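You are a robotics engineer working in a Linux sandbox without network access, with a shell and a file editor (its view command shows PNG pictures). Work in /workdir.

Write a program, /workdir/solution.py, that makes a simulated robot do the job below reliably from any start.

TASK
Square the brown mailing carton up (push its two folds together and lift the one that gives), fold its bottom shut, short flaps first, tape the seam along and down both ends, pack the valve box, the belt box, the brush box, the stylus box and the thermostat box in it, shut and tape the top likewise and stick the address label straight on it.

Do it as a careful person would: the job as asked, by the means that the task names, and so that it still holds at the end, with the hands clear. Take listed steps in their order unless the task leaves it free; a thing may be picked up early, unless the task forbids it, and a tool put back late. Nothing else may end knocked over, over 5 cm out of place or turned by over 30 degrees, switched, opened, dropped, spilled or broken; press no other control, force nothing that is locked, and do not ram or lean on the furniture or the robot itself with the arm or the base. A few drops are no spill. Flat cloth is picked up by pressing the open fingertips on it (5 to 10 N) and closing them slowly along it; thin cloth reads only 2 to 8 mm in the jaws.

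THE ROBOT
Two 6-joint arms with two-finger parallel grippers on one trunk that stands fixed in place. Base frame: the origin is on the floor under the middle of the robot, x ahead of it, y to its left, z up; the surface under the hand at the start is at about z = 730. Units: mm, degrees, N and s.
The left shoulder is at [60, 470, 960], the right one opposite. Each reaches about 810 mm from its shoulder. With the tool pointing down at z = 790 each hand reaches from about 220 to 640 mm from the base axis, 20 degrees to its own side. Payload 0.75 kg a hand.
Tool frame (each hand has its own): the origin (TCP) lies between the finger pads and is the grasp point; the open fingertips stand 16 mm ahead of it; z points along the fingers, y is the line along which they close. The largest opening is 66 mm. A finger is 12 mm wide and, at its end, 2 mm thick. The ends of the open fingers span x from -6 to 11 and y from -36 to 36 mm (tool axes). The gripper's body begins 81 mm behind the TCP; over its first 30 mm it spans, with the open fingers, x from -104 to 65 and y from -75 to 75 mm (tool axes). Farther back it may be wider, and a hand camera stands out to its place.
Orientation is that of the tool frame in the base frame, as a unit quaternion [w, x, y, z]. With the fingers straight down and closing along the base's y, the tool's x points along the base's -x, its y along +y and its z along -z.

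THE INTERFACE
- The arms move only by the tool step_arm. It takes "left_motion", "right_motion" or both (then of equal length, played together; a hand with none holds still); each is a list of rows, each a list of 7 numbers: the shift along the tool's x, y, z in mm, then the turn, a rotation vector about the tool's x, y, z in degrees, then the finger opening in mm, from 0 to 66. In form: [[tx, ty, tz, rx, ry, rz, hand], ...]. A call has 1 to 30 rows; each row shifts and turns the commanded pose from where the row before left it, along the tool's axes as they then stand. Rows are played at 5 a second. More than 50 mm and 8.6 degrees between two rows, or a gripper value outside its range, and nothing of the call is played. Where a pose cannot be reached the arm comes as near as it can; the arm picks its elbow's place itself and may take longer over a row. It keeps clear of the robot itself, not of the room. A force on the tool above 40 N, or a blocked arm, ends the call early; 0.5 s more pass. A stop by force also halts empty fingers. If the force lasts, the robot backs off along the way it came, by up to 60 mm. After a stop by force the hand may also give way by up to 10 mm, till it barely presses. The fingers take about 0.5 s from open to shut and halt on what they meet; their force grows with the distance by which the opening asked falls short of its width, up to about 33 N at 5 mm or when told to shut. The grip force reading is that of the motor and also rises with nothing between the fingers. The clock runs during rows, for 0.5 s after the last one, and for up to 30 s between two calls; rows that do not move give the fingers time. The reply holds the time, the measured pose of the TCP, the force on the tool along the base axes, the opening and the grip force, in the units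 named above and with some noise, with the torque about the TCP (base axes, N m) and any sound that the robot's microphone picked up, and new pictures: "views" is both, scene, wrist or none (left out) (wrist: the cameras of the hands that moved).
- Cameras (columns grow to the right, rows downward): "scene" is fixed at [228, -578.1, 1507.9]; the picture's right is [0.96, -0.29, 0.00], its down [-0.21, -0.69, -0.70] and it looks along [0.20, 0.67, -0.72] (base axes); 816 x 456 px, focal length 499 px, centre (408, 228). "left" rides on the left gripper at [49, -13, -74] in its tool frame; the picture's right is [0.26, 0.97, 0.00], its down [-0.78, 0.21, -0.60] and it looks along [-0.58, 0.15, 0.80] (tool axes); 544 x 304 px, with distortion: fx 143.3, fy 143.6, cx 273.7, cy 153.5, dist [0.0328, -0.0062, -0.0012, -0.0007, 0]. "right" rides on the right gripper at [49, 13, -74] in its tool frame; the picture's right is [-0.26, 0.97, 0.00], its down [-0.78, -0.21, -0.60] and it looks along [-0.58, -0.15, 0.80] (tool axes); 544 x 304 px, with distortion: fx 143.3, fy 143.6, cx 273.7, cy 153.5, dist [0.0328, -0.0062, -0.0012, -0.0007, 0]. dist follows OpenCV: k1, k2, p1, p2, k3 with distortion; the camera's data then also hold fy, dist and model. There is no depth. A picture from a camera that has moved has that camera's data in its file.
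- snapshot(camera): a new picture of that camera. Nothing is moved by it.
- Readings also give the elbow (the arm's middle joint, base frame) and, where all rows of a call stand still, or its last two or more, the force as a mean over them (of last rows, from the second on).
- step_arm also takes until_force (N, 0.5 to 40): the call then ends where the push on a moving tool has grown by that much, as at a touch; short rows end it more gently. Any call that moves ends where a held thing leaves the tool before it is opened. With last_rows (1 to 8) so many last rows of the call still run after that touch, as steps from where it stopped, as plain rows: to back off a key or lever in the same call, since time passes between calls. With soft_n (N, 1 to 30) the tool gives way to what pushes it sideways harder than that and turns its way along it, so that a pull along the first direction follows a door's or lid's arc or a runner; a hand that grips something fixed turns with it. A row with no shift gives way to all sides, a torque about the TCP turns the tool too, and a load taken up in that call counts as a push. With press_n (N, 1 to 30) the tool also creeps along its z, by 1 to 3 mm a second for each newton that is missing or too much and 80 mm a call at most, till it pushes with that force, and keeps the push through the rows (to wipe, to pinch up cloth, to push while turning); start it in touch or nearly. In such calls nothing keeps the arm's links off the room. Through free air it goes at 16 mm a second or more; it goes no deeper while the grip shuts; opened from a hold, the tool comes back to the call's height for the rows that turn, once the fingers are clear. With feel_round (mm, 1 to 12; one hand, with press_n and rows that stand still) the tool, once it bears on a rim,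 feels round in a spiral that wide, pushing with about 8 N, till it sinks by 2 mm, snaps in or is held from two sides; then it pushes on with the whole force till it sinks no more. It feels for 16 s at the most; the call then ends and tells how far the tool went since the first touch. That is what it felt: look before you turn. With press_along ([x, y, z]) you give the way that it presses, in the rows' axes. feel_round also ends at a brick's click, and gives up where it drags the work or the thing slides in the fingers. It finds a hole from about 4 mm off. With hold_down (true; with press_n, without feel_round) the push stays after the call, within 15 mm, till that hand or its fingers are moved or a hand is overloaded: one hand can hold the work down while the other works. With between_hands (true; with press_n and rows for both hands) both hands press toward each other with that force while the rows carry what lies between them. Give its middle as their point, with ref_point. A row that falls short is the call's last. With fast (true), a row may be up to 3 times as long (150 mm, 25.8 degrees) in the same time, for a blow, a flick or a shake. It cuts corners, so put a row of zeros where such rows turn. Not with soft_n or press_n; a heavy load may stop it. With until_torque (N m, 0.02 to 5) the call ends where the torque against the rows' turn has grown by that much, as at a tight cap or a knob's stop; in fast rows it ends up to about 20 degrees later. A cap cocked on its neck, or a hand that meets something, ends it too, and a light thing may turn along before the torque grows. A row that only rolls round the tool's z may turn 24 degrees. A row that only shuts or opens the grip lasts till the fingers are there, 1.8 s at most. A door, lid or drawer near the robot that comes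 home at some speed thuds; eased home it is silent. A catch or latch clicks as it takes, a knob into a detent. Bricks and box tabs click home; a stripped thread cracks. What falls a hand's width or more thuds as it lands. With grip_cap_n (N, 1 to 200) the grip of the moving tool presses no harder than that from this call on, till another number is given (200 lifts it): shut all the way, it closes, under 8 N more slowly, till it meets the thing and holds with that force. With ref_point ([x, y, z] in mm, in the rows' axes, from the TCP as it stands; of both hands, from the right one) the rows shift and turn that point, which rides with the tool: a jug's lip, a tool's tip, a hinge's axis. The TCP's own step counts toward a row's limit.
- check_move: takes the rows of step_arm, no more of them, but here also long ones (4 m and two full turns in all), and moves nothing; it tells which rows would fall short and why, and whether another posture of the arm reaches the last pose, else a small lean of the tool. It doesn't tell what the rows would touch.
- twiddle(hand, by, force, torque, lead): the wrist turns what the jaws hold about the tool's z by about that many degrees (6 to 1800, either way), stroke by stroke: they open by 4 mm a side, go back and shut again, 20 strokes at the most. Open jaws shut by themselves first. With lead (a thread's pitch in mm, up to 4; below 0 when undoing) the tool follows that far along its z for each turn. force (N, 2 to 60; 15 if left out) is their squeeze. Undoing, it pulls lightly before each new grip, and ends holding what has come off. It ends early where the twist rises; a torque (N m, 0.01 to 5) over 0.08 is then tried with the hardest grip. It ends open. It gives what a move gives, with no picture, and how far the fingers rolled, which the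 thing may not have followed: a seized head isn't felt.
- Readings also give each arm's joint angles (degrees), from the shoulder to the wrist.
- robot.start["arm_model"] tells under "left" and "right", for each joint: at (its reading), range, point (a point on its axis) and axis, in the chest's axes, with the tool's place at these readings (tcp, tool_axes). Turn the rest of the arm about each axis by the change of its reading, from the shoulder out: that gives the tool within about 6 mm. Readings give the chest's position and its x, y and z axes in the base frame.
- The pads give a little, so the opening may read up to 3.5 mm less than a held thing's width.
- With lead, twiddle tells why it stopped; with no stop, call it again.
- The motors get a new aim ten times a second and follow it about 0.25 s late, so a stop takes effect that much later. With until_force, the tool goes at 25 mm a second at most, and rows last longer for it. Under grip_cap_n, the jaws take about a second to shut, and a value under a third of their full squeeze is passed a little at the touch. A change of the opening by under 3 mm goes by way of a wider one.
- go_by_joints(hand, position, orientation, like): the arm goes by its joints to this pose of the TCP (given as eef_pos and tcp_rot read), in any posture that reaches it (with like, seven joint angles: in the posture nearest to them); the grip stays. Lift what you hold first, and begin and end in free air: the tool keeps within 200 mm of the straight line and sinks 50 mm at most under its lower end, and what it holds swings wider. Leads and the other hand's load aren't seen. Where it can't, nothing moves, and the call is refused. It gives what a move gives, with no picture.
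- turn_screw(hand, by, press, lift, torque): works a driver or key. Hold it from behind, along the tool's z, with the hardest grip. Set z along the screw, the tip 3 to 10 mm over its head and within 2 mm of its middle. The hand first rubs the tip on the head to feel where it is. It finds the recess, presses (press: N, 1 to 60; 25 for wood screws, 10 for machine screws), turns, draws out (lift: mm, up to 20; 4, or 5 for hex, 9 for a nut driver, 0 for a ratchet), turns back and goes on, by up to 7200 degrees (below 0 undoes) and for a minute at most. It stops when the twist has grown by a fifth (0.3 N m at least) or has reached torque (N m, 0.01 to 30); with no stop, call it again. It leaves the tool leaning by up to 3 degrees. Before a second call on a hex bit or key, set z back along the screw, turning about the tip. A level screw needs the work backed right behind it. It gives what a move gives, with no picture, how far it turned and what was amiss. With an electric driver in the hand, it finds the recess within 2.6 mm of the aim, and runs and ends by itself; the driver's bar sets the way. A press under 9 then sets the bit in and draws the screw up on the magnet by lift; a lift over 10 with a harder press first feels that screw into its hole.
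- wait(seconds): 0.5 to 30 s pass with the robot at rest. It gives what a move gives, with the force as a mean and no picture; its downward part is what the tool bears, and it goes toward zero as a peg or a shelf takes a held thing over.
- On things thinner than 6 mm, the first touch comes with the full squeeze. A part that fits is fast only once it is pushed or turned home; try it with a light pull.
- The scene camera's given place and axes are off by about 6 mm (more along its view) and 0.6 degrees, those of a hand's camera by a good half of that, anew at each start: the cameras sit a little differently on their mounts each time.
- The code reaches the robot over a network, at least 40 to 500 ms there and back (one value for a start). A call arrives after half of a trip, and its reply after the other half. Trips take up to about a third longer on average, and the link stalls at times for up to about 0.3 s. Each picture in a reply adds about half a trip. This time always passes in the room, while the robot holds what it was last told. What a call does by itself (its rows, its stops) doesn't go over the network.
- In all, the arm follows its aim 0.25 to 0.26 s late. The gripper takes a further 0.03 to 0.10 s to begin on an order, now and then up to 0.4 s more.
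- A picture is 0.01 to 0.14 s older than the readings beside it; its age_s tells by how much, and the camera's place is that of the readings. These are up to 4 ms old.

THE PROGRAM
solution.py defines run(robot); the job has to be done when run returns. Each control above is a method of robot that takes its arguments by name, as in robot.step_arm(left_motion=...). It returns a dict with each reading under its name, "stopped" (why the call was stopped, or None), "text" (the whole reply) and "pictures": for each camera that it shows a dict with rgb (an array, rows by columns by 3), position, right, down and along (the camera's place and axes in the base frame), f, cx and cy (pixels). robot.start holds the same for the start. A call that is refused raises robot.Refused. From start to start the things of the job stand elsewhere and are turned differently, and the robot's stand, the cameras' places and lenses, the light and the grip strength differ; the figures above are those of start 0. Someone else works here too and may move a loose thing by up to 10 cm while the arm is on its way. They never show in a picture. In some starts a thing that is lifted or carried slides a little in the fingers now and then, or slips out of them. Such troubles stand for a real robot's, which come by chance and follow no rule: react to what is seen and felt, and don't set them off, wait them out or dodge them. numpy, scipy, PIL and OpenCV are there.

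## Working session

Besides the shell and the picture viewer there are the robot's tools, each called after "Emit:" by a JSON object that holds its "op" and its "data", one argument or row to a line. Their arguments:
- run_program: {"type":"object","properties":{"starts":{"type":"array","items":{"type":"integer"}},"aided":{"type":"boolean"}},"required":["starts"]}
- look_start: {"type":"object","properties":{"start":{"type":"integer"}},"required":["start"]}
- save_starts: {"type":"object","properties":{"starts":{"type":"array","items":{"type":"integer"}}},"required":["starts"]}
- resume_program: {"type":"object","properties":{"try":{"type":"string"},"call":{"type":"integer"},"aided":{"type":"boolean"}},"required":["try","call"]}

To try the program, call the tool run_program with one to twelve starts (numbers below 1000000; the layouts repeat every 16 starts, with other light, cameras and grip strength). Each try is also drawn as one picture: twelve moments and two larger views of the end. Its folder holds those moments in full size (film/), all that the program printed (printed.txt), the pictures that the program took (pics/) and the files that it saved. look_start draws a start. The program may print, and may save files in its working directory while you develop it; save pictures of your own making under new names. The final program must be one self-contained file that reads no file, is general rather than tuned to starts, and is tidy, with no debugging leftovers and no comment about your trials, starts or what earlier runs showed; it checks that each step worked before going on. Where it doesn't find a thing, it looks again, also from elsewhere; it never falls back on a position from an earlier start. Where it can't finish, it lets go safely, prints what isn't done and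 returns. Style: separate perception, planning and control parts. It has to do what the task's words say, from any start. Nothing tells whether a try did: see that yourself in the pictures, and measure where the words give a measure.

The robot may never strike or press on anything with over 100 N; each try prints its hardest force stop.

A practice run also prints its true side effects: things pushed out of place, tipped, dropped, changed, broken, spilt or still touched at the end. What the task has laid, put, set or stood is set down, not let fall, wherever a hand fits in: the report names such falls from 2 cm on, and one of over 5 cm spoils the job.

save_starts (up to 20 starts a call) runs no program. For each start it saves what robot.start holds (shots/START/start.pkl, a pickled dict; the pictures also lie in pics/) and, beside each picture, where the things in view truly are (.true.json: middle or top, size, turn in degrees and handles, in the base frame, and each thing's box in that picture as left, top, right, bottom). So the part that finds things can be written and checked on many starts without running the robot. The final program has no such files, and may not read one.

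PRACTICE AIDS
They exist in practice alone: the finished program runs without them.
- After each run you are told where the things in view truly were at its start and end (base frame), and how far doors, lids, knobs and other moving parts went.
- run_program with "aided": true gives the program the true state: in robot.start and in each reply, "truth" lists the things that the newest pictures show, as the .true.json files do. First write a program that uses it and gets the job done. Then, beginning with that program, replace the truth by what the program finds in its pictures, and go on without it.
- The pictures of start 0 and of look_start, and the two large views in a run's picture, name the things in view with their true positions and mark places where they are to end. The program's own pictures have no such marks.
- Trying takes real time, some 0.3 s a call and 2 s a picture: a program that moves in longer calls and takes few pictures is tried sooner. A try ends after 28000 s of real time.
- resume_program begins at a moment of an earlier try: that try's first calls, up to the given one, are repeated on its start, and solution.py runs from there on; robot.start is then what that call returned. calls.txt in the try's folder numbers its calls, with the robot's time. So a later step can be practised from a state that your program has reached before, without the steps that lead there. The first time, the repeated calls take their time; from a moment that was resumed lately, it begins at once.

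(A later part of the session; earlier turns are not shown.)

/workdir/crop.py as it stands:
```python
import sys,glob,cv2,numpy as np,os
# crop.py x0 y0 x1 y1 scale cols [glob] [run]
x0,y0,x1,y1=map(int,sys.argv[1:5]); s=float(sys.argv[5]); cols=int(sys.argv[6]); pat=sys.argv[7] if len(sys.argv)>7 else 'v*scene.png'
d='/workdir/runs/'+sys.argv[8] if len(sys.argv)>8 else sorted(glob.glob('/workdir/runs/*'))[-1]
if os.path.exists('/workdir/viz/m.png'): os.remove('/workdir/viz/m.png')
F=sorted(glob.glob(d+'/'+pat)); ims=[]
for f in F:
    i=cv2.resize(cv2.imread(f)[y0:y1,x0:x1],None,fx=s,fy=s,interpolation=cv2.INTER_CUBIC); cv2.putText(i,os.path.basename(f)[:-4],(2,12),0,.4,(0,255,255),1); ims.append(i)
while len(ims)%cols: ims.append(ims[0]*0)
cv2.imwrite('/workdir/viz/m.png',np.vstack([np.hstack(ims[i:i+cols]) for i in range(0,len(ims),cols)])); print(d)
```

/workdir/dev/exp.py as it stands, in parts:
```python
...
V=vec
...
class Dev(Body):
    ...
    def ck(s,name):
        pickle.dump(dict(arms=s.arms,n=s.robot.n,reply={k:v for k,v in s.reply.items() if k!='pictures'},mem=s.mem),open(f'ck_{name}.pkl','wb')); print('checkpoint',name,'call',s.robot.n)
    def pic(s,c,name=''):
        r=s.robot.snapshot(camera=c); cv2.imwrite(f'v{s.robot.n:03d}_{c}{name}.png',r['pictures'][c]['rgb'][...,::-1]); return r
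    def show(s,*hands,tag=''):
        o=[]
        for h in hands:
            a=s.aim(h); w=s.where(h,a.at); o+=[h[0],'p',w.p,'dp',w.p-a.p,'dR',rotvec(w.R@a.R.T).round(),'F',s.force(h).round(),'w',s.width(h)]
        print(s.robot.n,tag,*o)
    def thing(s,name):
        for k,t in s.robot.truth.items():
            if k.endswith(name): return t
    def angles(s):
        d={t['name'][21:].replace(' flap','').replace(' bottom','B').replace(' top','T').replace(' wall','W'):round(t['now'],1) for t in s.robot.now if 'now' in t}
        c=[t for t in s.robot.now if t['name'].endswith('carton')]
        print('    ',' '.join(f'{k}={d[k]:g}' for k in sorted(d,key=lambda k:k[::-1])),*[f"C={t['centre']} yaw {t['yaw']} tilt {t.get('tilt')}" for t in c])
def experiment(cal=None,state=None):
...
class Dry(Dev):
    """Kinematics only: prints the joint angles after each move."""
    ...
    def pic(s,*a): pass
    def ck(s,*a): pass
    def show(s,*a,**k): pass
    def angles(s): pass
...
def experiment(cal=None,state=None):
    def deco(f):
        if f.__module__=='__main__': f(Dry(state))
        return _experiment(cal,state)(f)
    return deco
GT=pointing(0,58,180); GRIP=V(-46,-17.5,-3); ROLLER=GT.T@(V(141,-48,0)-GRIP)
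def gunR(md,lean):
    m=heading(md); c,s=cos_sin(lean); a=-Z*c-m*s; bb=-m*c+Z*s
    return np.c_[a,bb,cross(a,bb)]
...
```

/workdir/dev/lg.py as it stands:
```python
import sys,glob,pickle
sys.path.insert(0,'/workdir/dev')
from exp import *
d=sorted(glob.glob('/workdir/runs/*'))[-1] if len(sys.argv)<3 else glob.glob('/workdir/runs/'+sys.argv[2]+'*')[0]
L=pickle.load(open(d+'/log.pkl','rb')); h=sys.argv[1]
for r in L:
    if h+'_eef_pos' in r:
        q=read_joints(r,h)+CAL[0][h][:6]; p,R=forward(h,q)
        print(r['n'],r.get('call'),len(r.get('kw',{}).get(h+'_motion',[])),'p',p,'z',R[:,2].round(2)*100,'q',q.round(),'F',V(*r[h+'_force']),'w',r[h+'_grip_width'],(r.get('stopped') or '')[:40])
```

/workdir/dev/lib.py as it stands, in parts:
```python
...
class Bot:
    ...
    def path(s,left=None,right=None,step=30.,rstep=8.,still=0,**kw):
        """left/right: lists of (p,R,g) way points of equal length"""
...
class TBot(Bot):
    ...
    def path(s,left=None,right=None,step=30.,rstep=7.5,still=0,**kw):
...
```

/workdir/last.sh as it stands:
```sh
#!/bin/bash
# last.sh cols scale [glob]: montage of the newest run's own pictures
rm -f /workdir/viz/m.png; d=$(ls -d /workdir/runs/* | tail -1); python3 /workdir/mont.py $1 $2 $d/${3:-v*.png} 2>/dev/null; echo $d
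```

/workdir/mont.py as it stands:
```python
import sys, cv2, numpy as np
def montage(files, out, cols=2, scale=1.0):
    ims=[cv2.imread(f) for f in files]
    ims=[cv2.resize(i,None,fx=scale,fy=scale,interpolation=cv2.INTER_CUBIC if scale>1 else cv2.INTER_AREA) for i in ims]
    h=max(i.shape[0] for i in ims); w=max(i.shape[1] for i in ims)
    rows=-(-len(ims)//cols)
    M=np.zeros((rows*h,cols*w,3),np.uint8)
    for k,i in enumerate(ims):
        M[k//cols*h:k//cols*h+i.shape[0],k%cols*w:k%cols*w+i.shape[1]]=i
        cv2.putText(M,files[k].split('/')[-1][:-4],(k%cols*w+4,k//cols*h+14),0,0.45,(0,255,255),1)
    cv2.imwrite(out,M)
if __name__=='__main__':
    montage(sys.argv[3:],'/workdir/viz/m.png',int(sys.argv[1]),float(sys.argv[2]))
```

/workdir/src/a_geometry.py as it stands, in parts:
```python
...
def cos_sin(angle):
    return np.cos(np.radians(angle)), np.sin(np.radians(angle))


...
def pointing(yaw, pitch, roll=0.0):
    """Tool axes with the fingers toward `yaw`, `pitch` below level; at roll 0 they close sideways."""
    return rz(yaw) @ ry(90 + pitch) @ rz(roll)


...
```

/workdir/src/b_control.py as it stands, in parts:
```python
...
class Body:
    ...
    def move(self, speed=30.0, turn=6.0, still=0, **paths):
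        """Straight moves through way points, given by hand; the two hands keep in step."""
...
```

Emit:
{"op": "resume_program", "data": {
  "try": "026_start0",
  "call": 85,
  "aided": true
}}

```text
start 0: the program ran to its end; ended at 302 s after 31 calls; force stops 0; side effects: order front bottom is still touched; order gun is still touched; picture: runs/029_start0/film.png
truly, at the start (base frame, mm): brown mailing carton middle [394.0, 5.0, 732.0], turned -94.0 degrees; valve box middle [498.0, 416.0, 758.0], turned -32.0 degrees; brown mailing carton inside top [350.0, 8.0, 813.0], turned -94.0 degrees; belt box middle [445.0, 312.0, 751.0], turned -32.0 degrees; brush box middle [391.0, 477.0, 753.0], turned -32.0 degrees; stylus box middle [358.0, 361.0, 750.0], turned -32.0 degrees; thermostat box middle [294.0, 418.0, 755.0], turned -32.0 degrees; address label middle [545.0, -254.0, 805.0], turned -104.0 degrees; brown mailing carton left bottom flap middle [309.0, 41.0, 738.0], turned to 0.0 degrees (shut 90.0, open 0.0); brown mailing carton front bottom flap middle [303.0, 11.0, 732.0], turned to 0.0 degrees (shut 90.0, open 0.0); brown mailing carton left wall middle [396.0, 35.0, 738.0], turned to 2.0 degrees (shut 90.0, open 0.0); brown mailing carton back bottom flap middle [292.0, -149.0, 741.0], turned to 0.0 degrees (shut 90.0, open 0.0); brown mailing carton back wall middle [383.0, -155.0, 741.0], turned to 178.0 degrees (shut 90.0, open 0.0); brown mailing carton right bottom flap middle [294.0, -179.0, 735.0], turned to -0.0 degrees (shut 90.0, open 0.0); brown mailing carton left top flap middle [483.0, 29.0, 738.0], turned to 0.0 degrees (shut 90.0, open 0.0); order board middle [397.0, 401.0, 734.0], turned -122.0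 degrees
truly, at the end (base frame, mm): brown mailing carton middle [298.0, -41.0, 861.0], turned -58.0 degrees; valve box middle [498.0, 416.0, 758.0], turned -32.0 degrees; brown mailing carton inside top [367.0, 2.0, 906.0], turned -58.0 degrees; belt box middle [445.0, 312.0, 751.0], turned -32.0 degrees; stylus box middle [358.0, 361.0, 750.0], turned -32.0 degrees; thermostat box middle [294.0, 418.0, 755.0], turned -32.0 degrees; address label middle [545.0, -254.0, 805.0], turned -104.0 degrees; brown mailing carton left bottom flap middle [330.0, 64.0, 906.0], turned to 92.4 degrees (shut 90.0, open 0.0); brown mailing carton back bottom flap middle [401.0, 25.0, 912.0], turned to 90.4 degrees (shut 90.0, open 0.0); red tape gun middle [394.0, -41.0, 1075.0], turned -54.0 degrees; brown mailing carton front bottom flap middle [332.0, -20.0, 912.0], turned to 90.5 degrees (shut 90.0, open 0.0); brown mailing carton back wall middle [436.0, 46.0, 861.0], turned to 89.2 degrees (shut 90.0, open 0.0); brown mailing carton right bottom flap middle [404.0, -58.0, 906.0], turned to 93.3 degrees (shut 90.0, open 0.0); brown mailing carton right wall middle [425.0, -93.0, 861.0], turned to 90.8 degrees (shut 90.0, open 0.0); brown mailing carton front top flap middle [298.0, -41.0, 770.0], turned to 1.0 degrees (shut 90.0, open 0.0); brown mailing carton right top flap middle [425.0, -93.0, 774.0], turned to -0.0 degrees (shut 90.0, open 0.0)
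truly, parts that move: brown mailing carton left bottom flap turns from 90 (shut) to 0 (open) degrees: 0 at the start, 0 to 92.4 on the way, 92.4 at the end; brown mailing carton front bottom flap turns from 90 (shut) to 0 (open) degrees: 0 at the start, 0 to 90.5 on the way, 90.5 at the end; brown mailing carton left wall turns from 90 (shut) to 0 (open) degrees: 2 at the start, 2 to 2 on the way, 2 at the end; brown mailing carton back bottom flap turns from 90 (shut) to 0 (open) degrees: 0 at the start, 0 to 90.4 on the way, 90.4 at the end; brown mailing carton back wall turns from 90 (shut) to 0 (open) degrees: 178 at the start, 89.2 to 178 on the way, 89.2 at the end; brown mailing carton right bottom flap turns from 90 (shut) to 0 (open) degrees: -0 at the start, -0 to 93.3 on the way, 93.3 at the end; brown mailing carton left top flap turns from 90 (shut) to 0 (open) degrees: 0 at the start, 0 to 0 on the way, 0 at the end; brown mailing carton right wall turns from 90 (shut) to 0 (open) degrees: 87.7 at the start, 87.6 to 90.8 on the way, 90.8 at the end
92  r p [ 391.7 -435.2  756.4] dp [1.5 0.6 0.4] dR [ 0. -0. -0.] F [-2. -0.  4.] w 45.5
95  r p [ 392.3 -434.5  847.2] dp [2.1 1.3 1.2] dR [-0. -1.  0.] F [ 0. -1. -7.] w 21.8
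[array([ 19.4,  -2.7,  97.2,  29.7,  31.7, -23.7]), array([  19.4,   -2.7,   97.2, -150.3,  -31.7,  156.3])]
98  r p [ 487.2 -191.6  959.6] dp [0.8 8.6 4.1] dR [ 1. -0. -0.] F [-7. -2. -8.] w 21.8
101  l p [336.6  49.2 913.5] dp [-3.   5.1 -6. ] dR [ 3. -1. -1.] F [ 1. -2. 17.] w 65.1
     backB=89.6 leftB=91.6 rightB=93 frontB=90.3 backT=1.4 frontT=0.7 backW=92.4 C=[298.0, -41.0, 861.0] yaw -59.0 tilt 90
104  r p [ 445.3 -133.3  868.2] dp [-0.  -1.7 -2.3] dR [-0. -0.  0.] F [-6. -2. -2.] w 21.8
checkpoint gun call 106
107  r p [ 430.8 -100.1  877.9] dp [-1.8 10.5  7.4] dR [ 3.  2. -1.] F [12. -4. -5.] w 22.4
     backB=89.6 leftB=91.6 rightB=93 frontB=90.3 frontT=0.8 backW=92.4 rightW=87.6 C=[298.0, -41.0, 861.0] yaw -59.0 tilt 90
110  r p [427.2 -96.2 918.7] dp [-5.5 14.4  5.2] dR [ 3.  3. -2.] F [  4.  -5. -10.] w 23.0
     backB=89.6 leftB=91.6 rightB=93 frontB=90.3 frontT=0.7 backW=92.4 rightW=87.6 C=[298.0, -41.0, 861.0] yaw -59.0 tilt 90
112  r p [425.  -94.6 910.1] dp [ 26.1 -40.2 -17.4] dR [-6. -1. -2.] F [ -1. -13.  -6.] w 22.6
     backB=89.6 leftB=91.6 rightB=93 frontB=90.3 rightT=-0 frontT=0.7 backW=92.4 C=[298.0, -41.0, 861.0] yaw -59.0 tilt 90
115  r p [377.3 -11.3 926. ] dp [ 9.3 -8.3 -1.5] dR [-3. -2.  0.] F [-3. -6.  2.] w 24.2
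     backB=90.4 leftB=92.4 rightB=93.2 frontB=90.5 rightT=-0 frontT=1 backW=89.2 rightW=90.8 C=[298.0, -41.0, 861.0] yaw -58.0 tilt 90
checkpoint half call 116
```

```bash
cd /workdir && ./last.sh 2 0.9
```

```text
/workdir/runs/029_start0
```

View /workdir/viz/m.png

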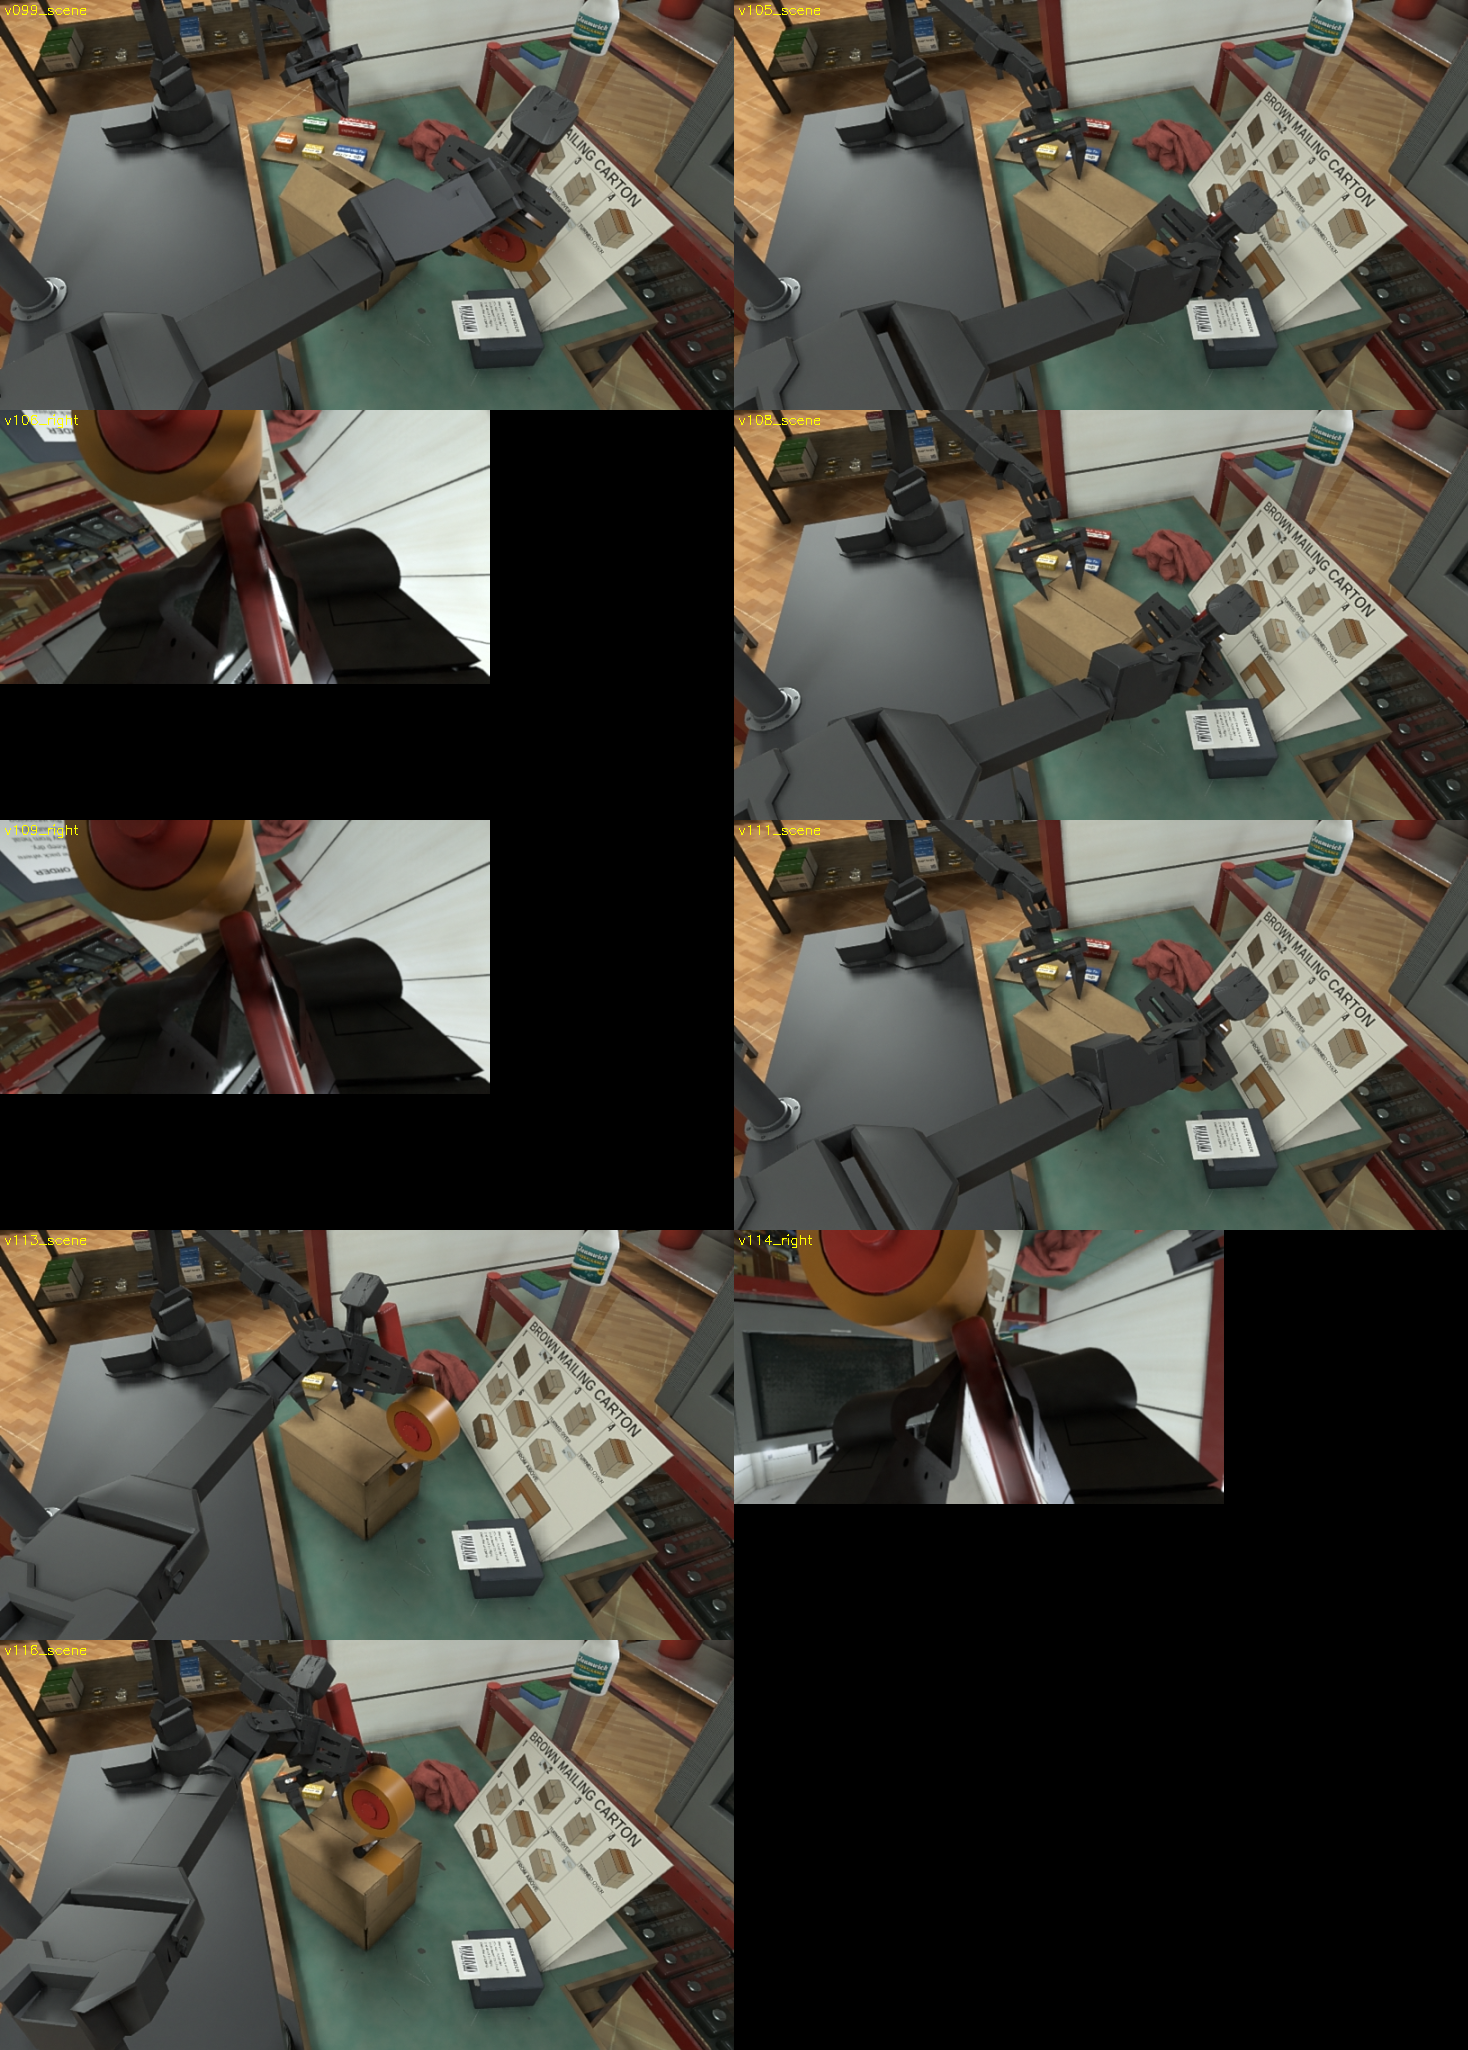

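```bash
cd /workdir && python3 crop.py 290 100 530 360 3 2 'v11[36]*scene.png'
```

```text
/workdir/runs/029_start0
```

View /workdir/viz/m.png

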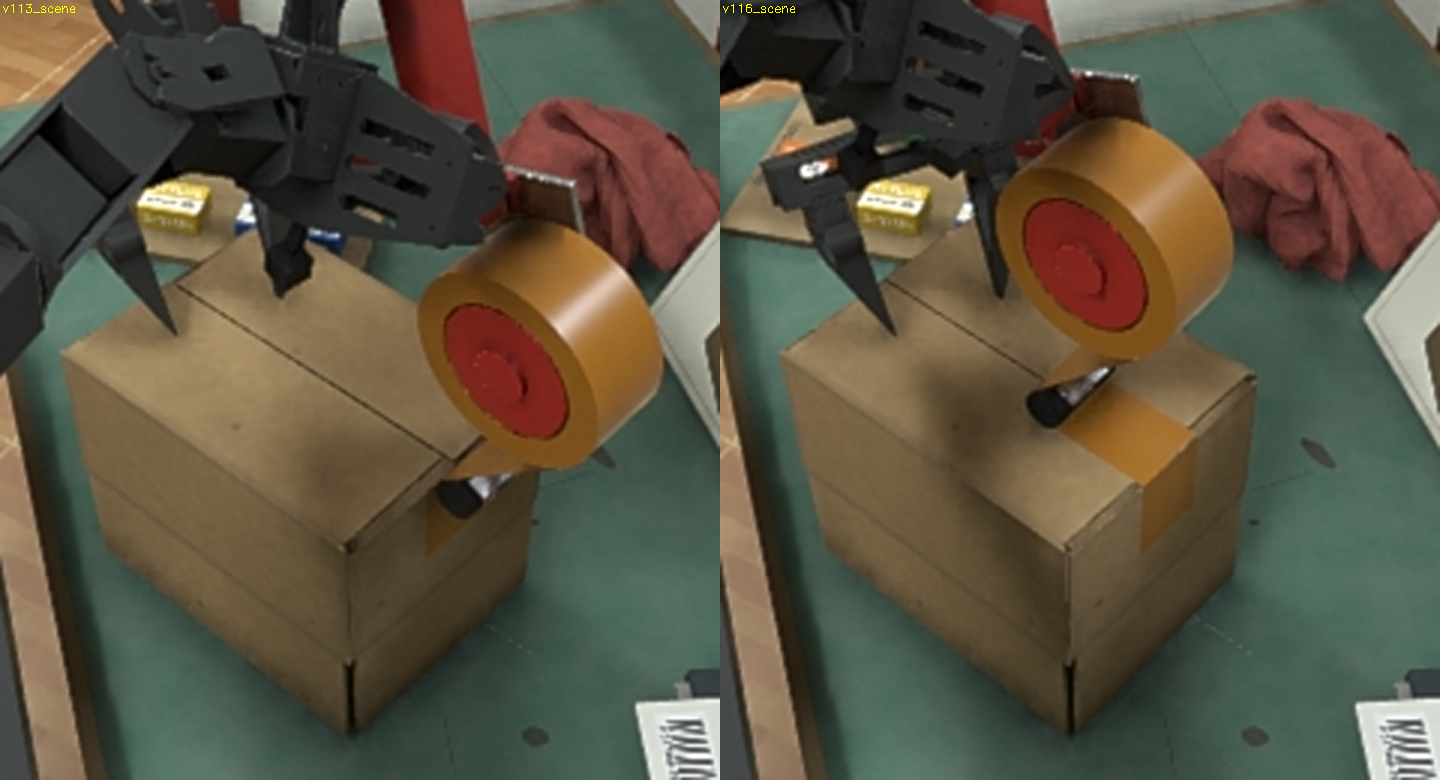

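View /workdir/viz/poster.png

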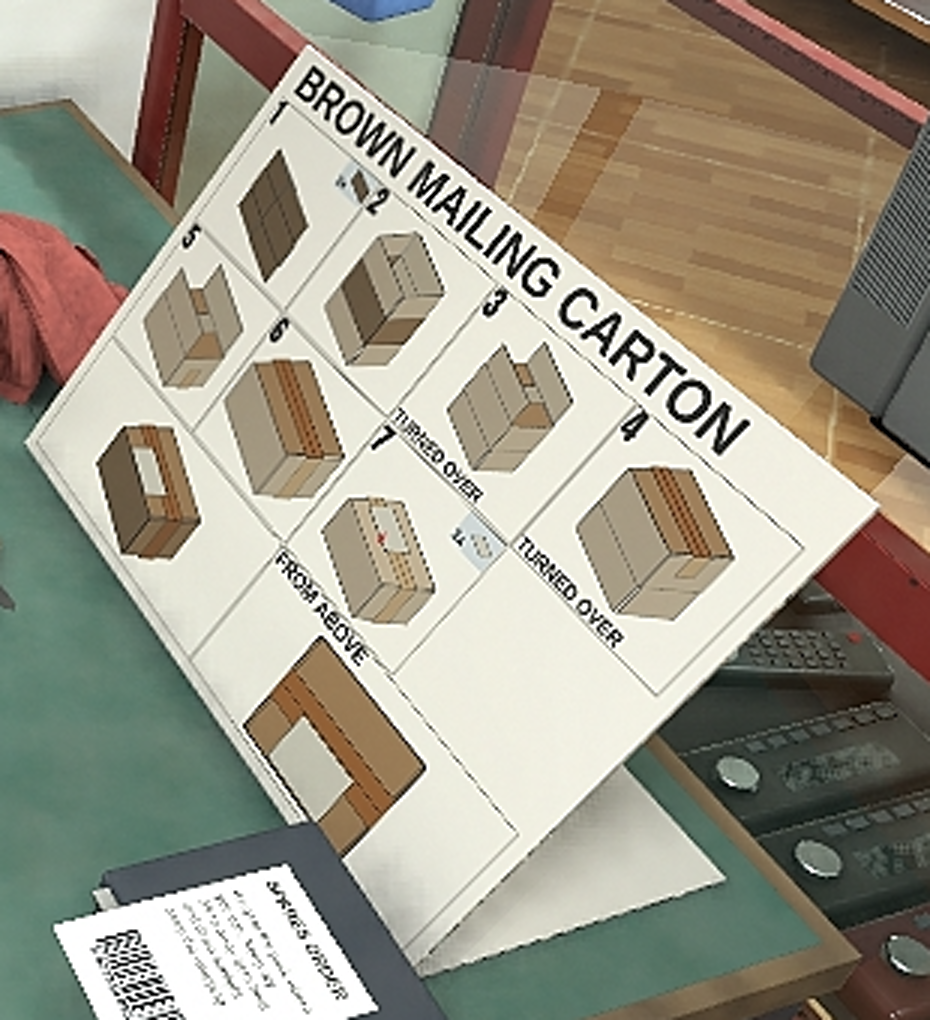

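```bash
cd /workdir && python3 - <<'E'
import sys,glob,pickle
sys.path.insert(0,'/workdir/dev')
from exp import *
L=pickle.load(open('runs/029_start0/log.pkl','rb'))
seen=set()
for r in L:
    for t in r.get('truth',[]):
        if 'gun' in t['name'] or 'tape' in t['name']: print(r['n'],t)
        seen.add(t['name'])
print(seen)
print(L[-2]['text'])
E
python3 dev/lg.py right | tail -12
```

```text
87 {'name': 'red tape gun', 'centre': [439.0, -430.0, 759.0], 'size': [307.0, 125.0, 58.0], 'yaw': -14.0, 'tilt': 0, 'foot_top_z': [730.0, 788.0], 'handles': [[344.0, -424.0, 759.0]]}
89 {'name': 'red tape gun', 'centre': [439.0, -430.0, 759.0], 'size': [307.0, 125.0, 58.0], 'yaw': -14.0, 'tilt': 0, 'foot_top_z': [730.0, 788.0], 'handles': [[344.0, -424.0, 759.0]]}
90 {'name': 'red tape gun', 'centre': [439.0, -430.0, 759.0], 'size': [307.0, 125.0, 58.0], 'yaw': -14.0, 'tilt': 0, 'foot_top_z': [730.0, 788.0], 'handles': [[344.0, -424.0, 759.0]]}
91 {'name': 'red tape gun', 'centre': [439.0, -430.0, 759.0], 'size': [307.0, 125.0, 58.0], 'yaw': -14.0, 'tilt': 0, 'foot_top_z': [730.0, 788.0], 'handles': [[344.0, -424.0, 759.0]]}
92 {'name': 'red tape gun', 'centre': [439.0, -430.0, 759.0], 'size': [307.0, 125.0, 58.0], 'yaw': -14.0, 'tilt': 0, 'foot_top_z': [730.0, 788.0], 'handles': [[344.0, -424.0, 759.0]]}
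93 {'name': 'red tape gun', 'centre': [439.0, -430.0, 759.0], 'size': [307.0, 125.0, 58.0], 'yaw': -14.0, 'tilt': 0, 'foot_top_z': [730.0, 788.0], 'handles': [[344.0, -424.0, 759.0]]}
94 {'name': 'red tape gun', 'centre': [442.0, -431.0, 781.0], 'size': [307.0, 125.0, 58.0], 'yaw': -14.0, 'tilt': 0, 'foot_top_z': [752.0, 811.0], 'handles': [[347.0, -425.0, 782.0]]}
95 {'name': 'red tape gun', 'centre': [439.0, -429.0, 849.0], 'size': [307.0, 125.0, 58.0], 'yaw': -13.0, 'tilt': 1, 'foot_top_z': [816.0, 882.0], 'handles': [[344.0, -424.0, 852.0]]}
96 {'name': 'red tape gun', 'centre': [532.0, -402.0, 1113.0], 'size': [307.0, 125.0, 58.0], 'yaw': -17.0, 'tilt': 33, 'foot_top_z': [999.0, 1226.0], 'handles': [[451.0, -395.0, 1063.0]]}
97 {'name': 'red tape gun', 'centre': [525.0, -257.0, 1091.0], 'size': [307.0, 125.0, 58.0], 'yaw': 99.0, 'tilt': 94, 'foot_top_z': [927.0, 1254.0], 'handles': [[519.0, -260.0, 1185.0]]}
98 {'name': 'red tape gun', 'centre': [524.0, -256.0, 1091.0], 'size': [307.0, 125.0, 58.0], 'yaw': 100.0, 'tilt': 94, 'foot_top_z': [927.0, 1255.0], 'handles': [[519.0, -260.0, 1186.0]]}
99 {'name': 'red tape gun', 'centre': [524.0, -256.0, 1091.0], 'size': [307.0, 125.0, 58.0], 'yaw': 100.0, 'tilt': 94, 'foot_top_z': [927.0, 1255.0], 'handles': [[519.0, -260.0, 1186.0]]}
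100 {'name': 'red tape gun', 'centre': [525.0, -256.0, 1092.0], 'size': [307.0, 125.0, 58.0], 'yaw': 99.0, 'tilt': 94, 'foot_top_z': [928.0, 1256.0], 'handles': [[519.0, -260.0, 1186.0]]}
101 {'name': 'red tape gun', 'centre': [525.0, -256.0, 1092.0], 'size': [307.0, 125.0, 58.0], 'yaw': 99.0, 'tilt': 94, 'foot_top_z': [928.0, 1256.0], 'handles': [[519.0, -260.0, 1187.0]]}
102 {'name': 'red tape gun', 'centre': [500.0, -217.0, 986.0], 'size': [307.0, 125.0, 58.0], 'yaw': 112.0, 'tilt': 93, 'foot_top_z': [819.0, 1152.0], 'handles': [[508.0, -242.0, 1077.0]]}
103 {'name': 'red tape gun', 'centre': [499.0, -217.0, 981.0], 'size': [307.0, 125.0, 58.0], 'yaw': 113.0, 'tilt': 93, 'foot_top_z': [814.0, 1148.0], 'handles': [[507.0, -241.0, 1073.0]]}
104 {'name': 'red tape gun', 'centre': [500.0, -220.0, 979.0], 'size': [307.0, 125.0, 58.0], 'yaw': 113.0, 'tilt': 93, 'foot_top_z': [812.0, 1146.0], 'handles': [[507.0, -242.0, 1071.0]]}
105 {'name': 'red tape gun', 'centre': [500.0, -220.0, 979.0], 'size': [307.0, 125.0, 58.0], 'yaw': 113.0, 'tilt': 93, 'foot_top_z': [812.0, 1146.0], 'handles': [[507.0, -243.0, 1071.0]]}
106 {'name': 'red tape gun', 'centre': [501.0, -220.0, 979.0], 'size': [307.0, 125.0, 58.0], 'yaw': 113.0, 'tilt': 93, 'foot_top_z': [812.0, 1146.0], 'handles': [[508.0, -243.0, 1071.0]]}
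107 {'name': 'red tape gun', 'centre': [488.0, -196.0, 981.0], 'size': [307.0, 125.0, 58.0], 'yaw': 113.0, 'tilt': 93, 'foot_top_z': [814.0, 1148.0], 'handles': [[495.0, -217.0, 1073.0]]}
108 {'name': 'red tape gun', 'centre': [488.0, -196.0, 981.0], 'size': [307.0, 125.0, 58.0], 'yaw': 113.0, 'tilt': 93, 'foot_top_z': [814.0, 1148.0], 'handles': [[495.0, -217.0, 1074.0]]}
109 {'name': 'red tape gun', 'centre': [488.0, -196.0, 981.0], 'size': [307.0, 125.0, 58.0], 'yaw': 113.0, 'tilt': 93, 'foot_top_z': [814.0, 1148.0], 'handles': [[495.0, -217.0, 1074.0]]}
110 {'name': 'red tape gun', 'centre': [486.0, -195.0, 1020.0], 'size': [307.0, 125.0, 58.0], 'yaw': 114.0, 'tilt': 92, 'foot_top_z': [853.0, 1186.0], 'handles': [[493.0, -214.0, 1113.0]]}
111 {'name': 'red tape gun', 'centre': [486.0, -195.0, 1020.0], 'size': [307.0, 125.0, 58.0], 'yaw': 114.0, 'tilt': 92, 'foot_top_z': [853.0, 1186.0], 'handles': [[493.0, -214.0, 1113.0]]}
112 {'name': 'red tape gun', 'centre': [442.0, -114.0, 1059.0], 'size': [307.0, 125.0, 58.0], 'yaw': -54.0, 'tilt': 92, 'foot_top_z': [893.0, 1225.0], 'handles': [[419.0, -78.0, 1143.0]]}
113 {'name': 'red tape gun', 'centre': [442.0, -114.0, 1059.0], 'size': [307.0, 125.0, 58.0], 'yaw': -54.0, 'tilt': 92, 'foot_top_z': [893.0, 1225.0], 'handles': [[419.0, -78.0, 1143.0]]}
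114 {'name': 'red tape gun', 'centre': [442.0, -114.0, 1059.0], 'size': [307.0, 125.0, 58.0], 'yaw': -54.0, 'tilt': 92, 'foot_top_z': [893.0, 1225.0], 'handles': [[419.0, -78.0, 1143.0]]}
115 {'name': 'red tape gun', 'centre': [395.0, -41.0, 1075.0], 'size': [307.0, 125.0, 58.0], 'yaw': -54.0, 'tilt': 90, 'foot_top_z': [910.0, 1240.0], 'handles': [[368.0, -5.0, 1159.0]]}
116 {'name': 'red tape gun', 'centre': [394.0, -41.0, 1075.0], 'size': [307.0, 125.0, 58.0], 'yaw': -54.0, 'tilt': 90, 'foot_top_z': [910.0, 1240.0], 'handles': [[369.0, -6.0, 1160.0]]}
{'thermostat box', 'brown mailing carton right top flap', 'brown mailing carton back bottom flap', 'address label', 'brown mailing carton back wall', 'brown mailing carton back top flap', 'label feeder', 'order board', 'valve box', 'brown mailing carton left bottom flap', 'brown mailing carton right bottom flap', 'brown mailing carton front bottom flap', 'brown mailing carton front top flap', 'red tape gun', 'stylus box', 'brown mailing carton right wall', 'belt box', 'brown mailing carton inside', 'brown mailing carton', 'brush box'}
clock: 301.3
left_eef_pos: [333.2, 54.9, 925.9]
left_tcp_rot: [0.131, 0.725, -0.645, 0.204]
left_force: [1.1, -0.2, 15.5]
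left_moment: [-0.05, 0.57, -0.04]
left_grip_width: 66.1
left_gripper_force: 0.1
left_joint angles: [52.6, 15.7, 0.0, 100.2, 16.1, 38.8, 139.0]
left_elbow: [143.5, 358.1, 1231.7]
right_eef_pos: [380.3, -17.0, 1116.3]
right_tcp_rot: [0.484, -0.258, 0.832, 0.079]
right_force: [-3.4, -6.0, 1.5]
right_moment: [-0.35, -0.19, -0.04]
right_grip_width: 24.2
right_gripper_force: 33.1
right_joint angles: [66.0, 10.5, 0.0, 84.0, -49.4, 45.8, 54.3]
right_elbow: [107.8, -366.0, 1244.2]
right joints allow a turn about the tool's z of: [120.0, -230.0]
chest position: [-0.3, 0.0, 960.2]
chest axes: [[1.0, 0.0, 0.0002], [0.0, 1.0, 0.0], [-0.0002, 0.0, 1.0]]
heard: rip
96 step_arm 7 p [ 495.3 -405.7 1083.1] z [ 91.  -2. -42.] q [ 15. -15. 124. -67.  17. -91.] F [-0.3  0.5 -7.8] w 21.8 
97 step_arm 22 p [ 521.2 -248.8 1136.5] z [ 68.  52. -51.] q [ 20.  -3.  97.  30.  31. -23.] F [-7.7 -2.9 -8.3] w 21.8 
98 step_arm 1 p [ 521.4 -248.4 1137.1] z [ 68.  52. -51.] q [ 20.  -3.  97.  31.  31. -23.] F [-7.1 -2.9 -6.9] w 21.8 
100 step_arm 0 p [ 521.5 -248.3 1137.5] z [ 68.  52. -51.] q [ 20.  -3.  97.  30.  31. -23.] F [-7.1 -2.1 -6.5] w 21.8 
101 step_arm 0 p [ 521.7 -248.2 1138. ] z [ 69.  52. -51.] q [ 20.  -3.  97.  31.  31. -23.] F [-4.3 -1.3 -6.3] w 21.8 
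102 step_arm 4 p [ 503.1 -221.  1032. ] z [ 62.  63. -47.] q [ 21.   2. 114.  79.  22. -60.] F [ 0.3 -0.7 -1.7] w 21.8 
103 step_arm 1 p [ 502.  -219.8 1027.4] z [ 61.  64. -47.] q [ 21.   3. 114.  80.  22. -62.] F [-0.2 -0.1 -1.4] w 21.8 
104 step_arm 1 p [ 502.8 -222.2 1025.3] z [ 61.  63. -48.] q [ 21.   3. 114.  78.  22. -62.] F [-5.8 -1.6 -2.4] w 21.8 
107 step_arm 5 p [ 491.3 -198.5 1028.1] z [ 61.  64. -47.] q [ 25.   3. 114.  81.  19. -58.] F [11.8 -3.8 -5. ] w 22.4 
110 step_arm 6 p [ 489.5 -196.1 1067.2] z [ 61.  64. -47.] q [ 25.  -0. 110.  61.  21. -36.] F [ 3.8 -5.4 -9.6] w 23.0 
112 step_arm 11 p [ 430.   -86.  1099.3] z [ 78.  31. -54.] q [ 56.   6.  93. -47.  40.  47.] F [ -1.4 -13.2  -6.2] w 22.6 
115 step_arm 8 p [ 379.7  -13.2 1115.5] z [ 77.  38. -52.] q [ 66.  11.  84. -50.  46.  54.] F [-3.4 -6.   1.5] w 24.2 
```

View /workdir/viz/gun.png

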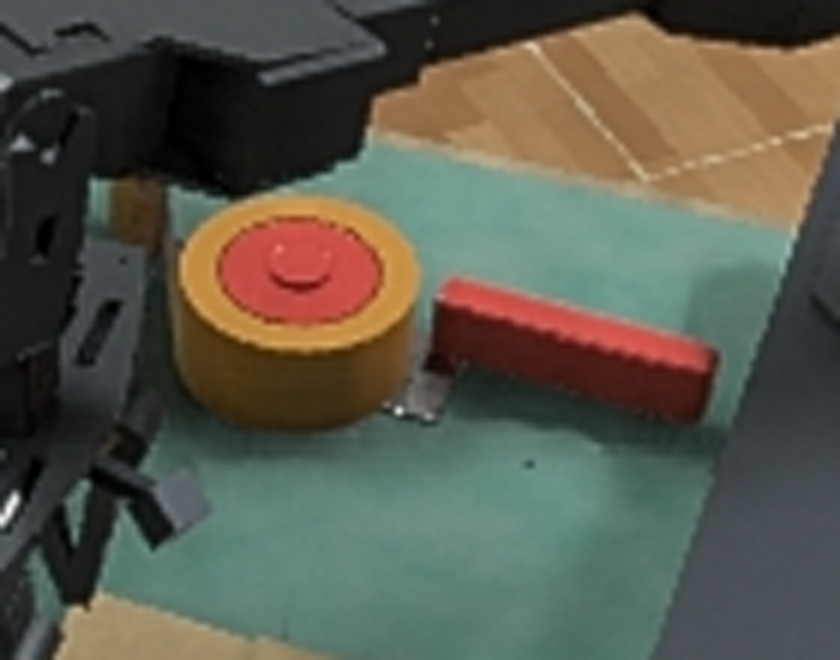

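```bash
cd /workdir && cat >> dev/exp.py <<'E'
def gunpose(b,C,G):
    t=b.thing('gun'); d=G.T@(V(*t['handles'][0])-V(*t['centre'])); c=G.T@(V(*t['centre'])-C)
    L=np.degrees(np.arctan2(-d[0],d[2]))-10.6; co,s=cos_sin(L)
    heard=[l for r in b.robot.log[-3:] for l in r.get('text','').split('\n') if l.startswith('heard')]
    print('     gun roller',V(c[0]+141*s-48*co,c[1]-1.5*d[1],c[2]-141*co-48*s),'lean',round(L,1),heard)
Dev.gunpose=gunpose; Dry.gunpose=lambda *a:None
E
cat > solution.py <<'E'
import sys; sys.path.insert(0,'/workdir/dev')
from exp import *
@experiment(cal=0,state=('029','half'))
def run(b):
    C=V(368,0,915.5); yaw=-58; G=rz(yaw); md=yaw+180; U=G[:,0]
    def gun(u,z,lean,f=NO_FORCE,v=0): return Way(C+G@V(u,v,z),gunR(md,lean)@GT,None,f,ROLLER)
    def hold(u,z,f=0,g=66,v=0): return Way(C+G@V(u,v,z),G@pointing(-20,60,180),g,-f*Z,FINGERTIP)
    def rep(): b.show('right'); b.gunpose(C,G); b.angles()
    b.move(left=hold(-55,30),speed=8); b.pic('scene'); rep()
    b.move(left=Way(C+G@V(-200,130,0),G@pointing(-60,30,180),66)); b.pic('left')
    b.move(right=gun(-20,12,-15,-8*Z-3*U),speed=8); b.pic('scene'); rep()
    b.move(right=gun(-95,12,-15,-8*Z-3*U),speed=8); b.pic('scene'); b.pic('left'); rep(); b.ck('end')
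    b.move(right=[gun(-112,12,-15,-6*Z-3*U),gun(-125,8,-15,-3*U),gun(-160,5,-15,-3*U)],speed=8); b.pic('scene'); b.pic('left'); rep()
    b.move(right=gun(-160,-10,-35,-3*U),speed=8); b.pic('scene'); b.pic('left'); rep()
E
python3 solution.py
```

```text
l 4 q [ -51.   13.   97.  -19.   44. -142.] min|q5| 40.0 maxstep 1.0 minq3 97.0
l 9 q [-11.  23. 107. -57.  82. -47.] min|q5| 43.0 maxstep 15.0 minq3 97.0
r 4 q [ 56.   4.  96. -31.  25.  54.] min|q5| 25.0 maxstep 5.0 minq3 84.0
r 10 q [ 65.  11.  87. -41.  32.  67.] min|q5| 25.0 maxstep 2.0 minq3 87.0
r 10 q [ 72.  18.  77. -45.  38.  73.] min|q5| 32.0 maxstep 1.0 minq3 77.0
r 4 q [ 62.  12. 100. -68.  10. 112.] min|q5| 10.0 maxstep 18.0 minq3 77.0
```

Emit:
{"op": "resume_program", "data": {
  "try": "029_start0",
  "call": 116,
  "aided": true
}}

```text
start 0: the program ran to its end; ended at 317 s after 15 calls; force stops 0; side effects: order gun is still touched; picture: runs/030_start0/film.png
truly, at the start (base frame, mm): brown mailing carton middle [394.0, 5.0, 732.0], turned -94.0 degrees; valve box middle [498.0, 416.0, 758.0], turned -32.0 degrees; brown mailing carton inside top [350.0, 8.0, 813.0], turned -94.0 degrees; belt box middle [445.0, 312.0, 751.0], turned -32.0 degrees; brush box middle [391.0, 477.0, 753.0], turned -32.0 degrees; stylus box middle [358.0, 361.0, 750.0], turned -32.0 degrees; thermostat box middle [294.0, 418.0, 755.0], turned -32.0 degrees; address label middle [545.0, -254.0, 805.0], turned -104.0 degrees; brown mailing carton left bottom flap middle [309.0, 41.0, 738.0], turned to 0.0 degrees (shut 90.0, open 0.0); brown mailing carton front bottom flap middle [303.0, 11.0, 732.0], turned to 0.0 degrees (shut 90.0, open 0.0); brown mailing carton left wall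 middle [396.0, 35.0, 738.0], turned to 2.0 degrees (shut 90.0, open 0.0); brown mailing carton back bottom flap middle [292.0, -149.0, 741.0], turned to 0.0 degrees (shut 90.0, open 0.0); brown mailing carton back wall middle [383.0, -155.0, 741.0], turned to 178.0 degrees (shut 90.0, open 0.0); brown mailing carton right bottom flap middle [294.0, -179.0, 735.0], turned to -0.0 degrees (shut 90.0, open 0.0); brown mailing carton left top flap middle [483.0, 29.0, 738.0], turned to 0.0 degrees (shut 90.0, open 0.0); order board middle [397.0, 401.0, 734.0], turned -122.0 degrees
truly, at the end (base frame, mm): brown mailing carton middle [301.0, -49.0, 861.0], turned -58.0 degrees; valve box middle [498.0, 416.0, 758.0], turned -32.0 degrees; brown mailing carton inside top [370.0, -6.0, 906.0], turned -58.0 degrees; belt box middle [445.0, 312.0, 751.0], turned -32.0 degrees; stylus box middle [358.0, 361.0, 750.0], turned -32.0 degrees; thermostat box middle [294.0, 418.0, 755.0], turned -32.0 degrees; address label middle [545.0, -254.0, 805.0], turned -104.0 degrees; red tape gun middle [326.0, 54.0, 1002.0], turned 126.0 degrees; brown mailing carton left bottom flap middle [333.0, 54.0, 907.0], turned to 92.3 degrees (shut 90.0, open 0.0); brown mailing carton front bottom flap middle [336.0, -27.0, 912.0], turned to 90.4 degrees (shut 90.0, open 0.0); brown mailing carton back bottom flap middle [406.0, 15.0, 912.0], turned to 90.4 degrees (shut 90.0, open 0.0); brown mailing carton left wall middle [312.0, 89.0, 861.0], turned to 89.5 degrees (shut 90.0, open 0.0); brown mailing carton right bottom flap middle [409.0, -67.0, 906.0], turned to 93.0 degrees (shut 90.0, open 0.0); brown mailing carton left top flap middle [312.0, 89.0, 774.0], turned to -0.0 degrees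 (shut 90.0, open 0.0); brown mailing carton back wall middle [441.0, 37.0, 861.0], turned to 90.5 degrees (shut 90.0, open 0.0); order board middle [397.0, 401.0, 734.0], turned -122.0 degrees
truly, parts that move: brown mailing carton left bottom flap turns from 90 (shut) to 0 (open) degrees: 0 at the start, 0 to 92.5 on the way, 92.3 at the end; brown mailing carton front bottom flap turns from 90 (shut) to 0 (open) degrees: 0 at the start, 0 to 90.4 on the way, 90.4 at the end; brown mailing carton left wall turns from 90 (shut) to 0 (open) degrees: 2 at the start, 2 to 89.5 on the way, 89.5 at the end; brown mailing carton back bottom flap turns from 90 (shut) to 0 (open) degrees: 0 at the start, 0 to 90.5 on the way, 90.4 at the end; brown mailing carton back wall turns from 90 (shut) to 0 (open) degrees: 178 at the start, 90.5 to 178 on the way, 90.5 at the end; brown mailing carton right bottom flap turns from 90 (shut) to 0 (open) degrees: -0 at the start, -0 to 93 on the way, 93 at the end; brown mailing carton left top flap turns from 90 (shut) to 0 (open) degrees: 0 at the start, 0 to 0 on the way, -0 at the end; brown mailing carton right wall turns from 90 (shut) to 0 (open) degrees: 87.7 at the start, 87.7 to 89.5 on the way, 89.5 at the end
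118  r p [378.5 -12.6 925.5] dp [10.5 -9.6 -2. ] dR [-3. -2.  0.] F [-2. -6.  1.] w 25.5
     gun roller [60.6 -0.4 11.7] lean 21.5 []
     backB=90.5 leftB=92.5 rightB=93 frontB=90.4 backT=1.4 backW=90.5 rightW=89.5 C=[297.0, -41.0, 861.0] yaw -59.0 tilt 90
122  r p [347.8  25.  925.5] dp [-9.6  8.1 -2. ] dR [-1. -1.  1.] F [4. 6. 4.] w 21.8
     gun roller [-34.5  -9.9   9.5] lean -14.9 ['heard: rip']
     backB=90.5 leftB=92.5 rightB=93 frontB=90.4 leftT=-0 backW=90.5 leftW=89.5 rightW=89.5 C=[297.0, -41.0, 861.0] yaw -59.0 tilt 90
125  r p [293.2  88.5 910.9] dp [-24.4   8.  -16.6] dR [-1.  1.  2.] F [-3. -7. -4.] w 21.8
     gun roller [-117.2  -20.6   -5.3] lean -15.0 ['heard: rip, snap']
     backB=90.4 leftB=92.4 rightB=93 frontB=90.4 leftT=-0 backW=90.5 leftW=89.5 C=[301.0, -48.0, 861.0] yaw -58.0 tilt 90
checkpoint end call 125
128  r p [261.9 156.5 927.1] dp [-21.3  20.9   6.6] dR [3. 0. 2.] F [ -1. -10.  -6.] w 21.8
     gun roller [-193.2  -11.2   12.2] lean -18.6 []
     backB=90.4 leftB=92.3 frontB=90.4 leftT=-0 backW=90.5 leftW=89.5 C=[301.0, -49.0, 861.0] yaw -58.0 tilt 90
131  r p [257.7 156.6 920.4] dp [-25.5  20.9  14.9] dR [3. 1. 2.] F [ 4.  9. -2.] w 21.8
     gun roller [-193.7  -12.7    6.5] lean -38.7 []
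     backB=90.4 leftB=92.3 rightB=93 frontB=90.4 leftT=-0 backW=90.5 leftW=89.5 C=[301.0, -49.0, 861.0] yaw -58.0 tilt 90
```

```bash
cd /workdir && python3 crop.py 230 60 530 360 1.6 3 && cp viz/m.png viz/a.png && ./last.sh 2 1.2 'v*left.png'
```

```text
/workdir/runs/030_start0
/workdir/runs/030_start0
```

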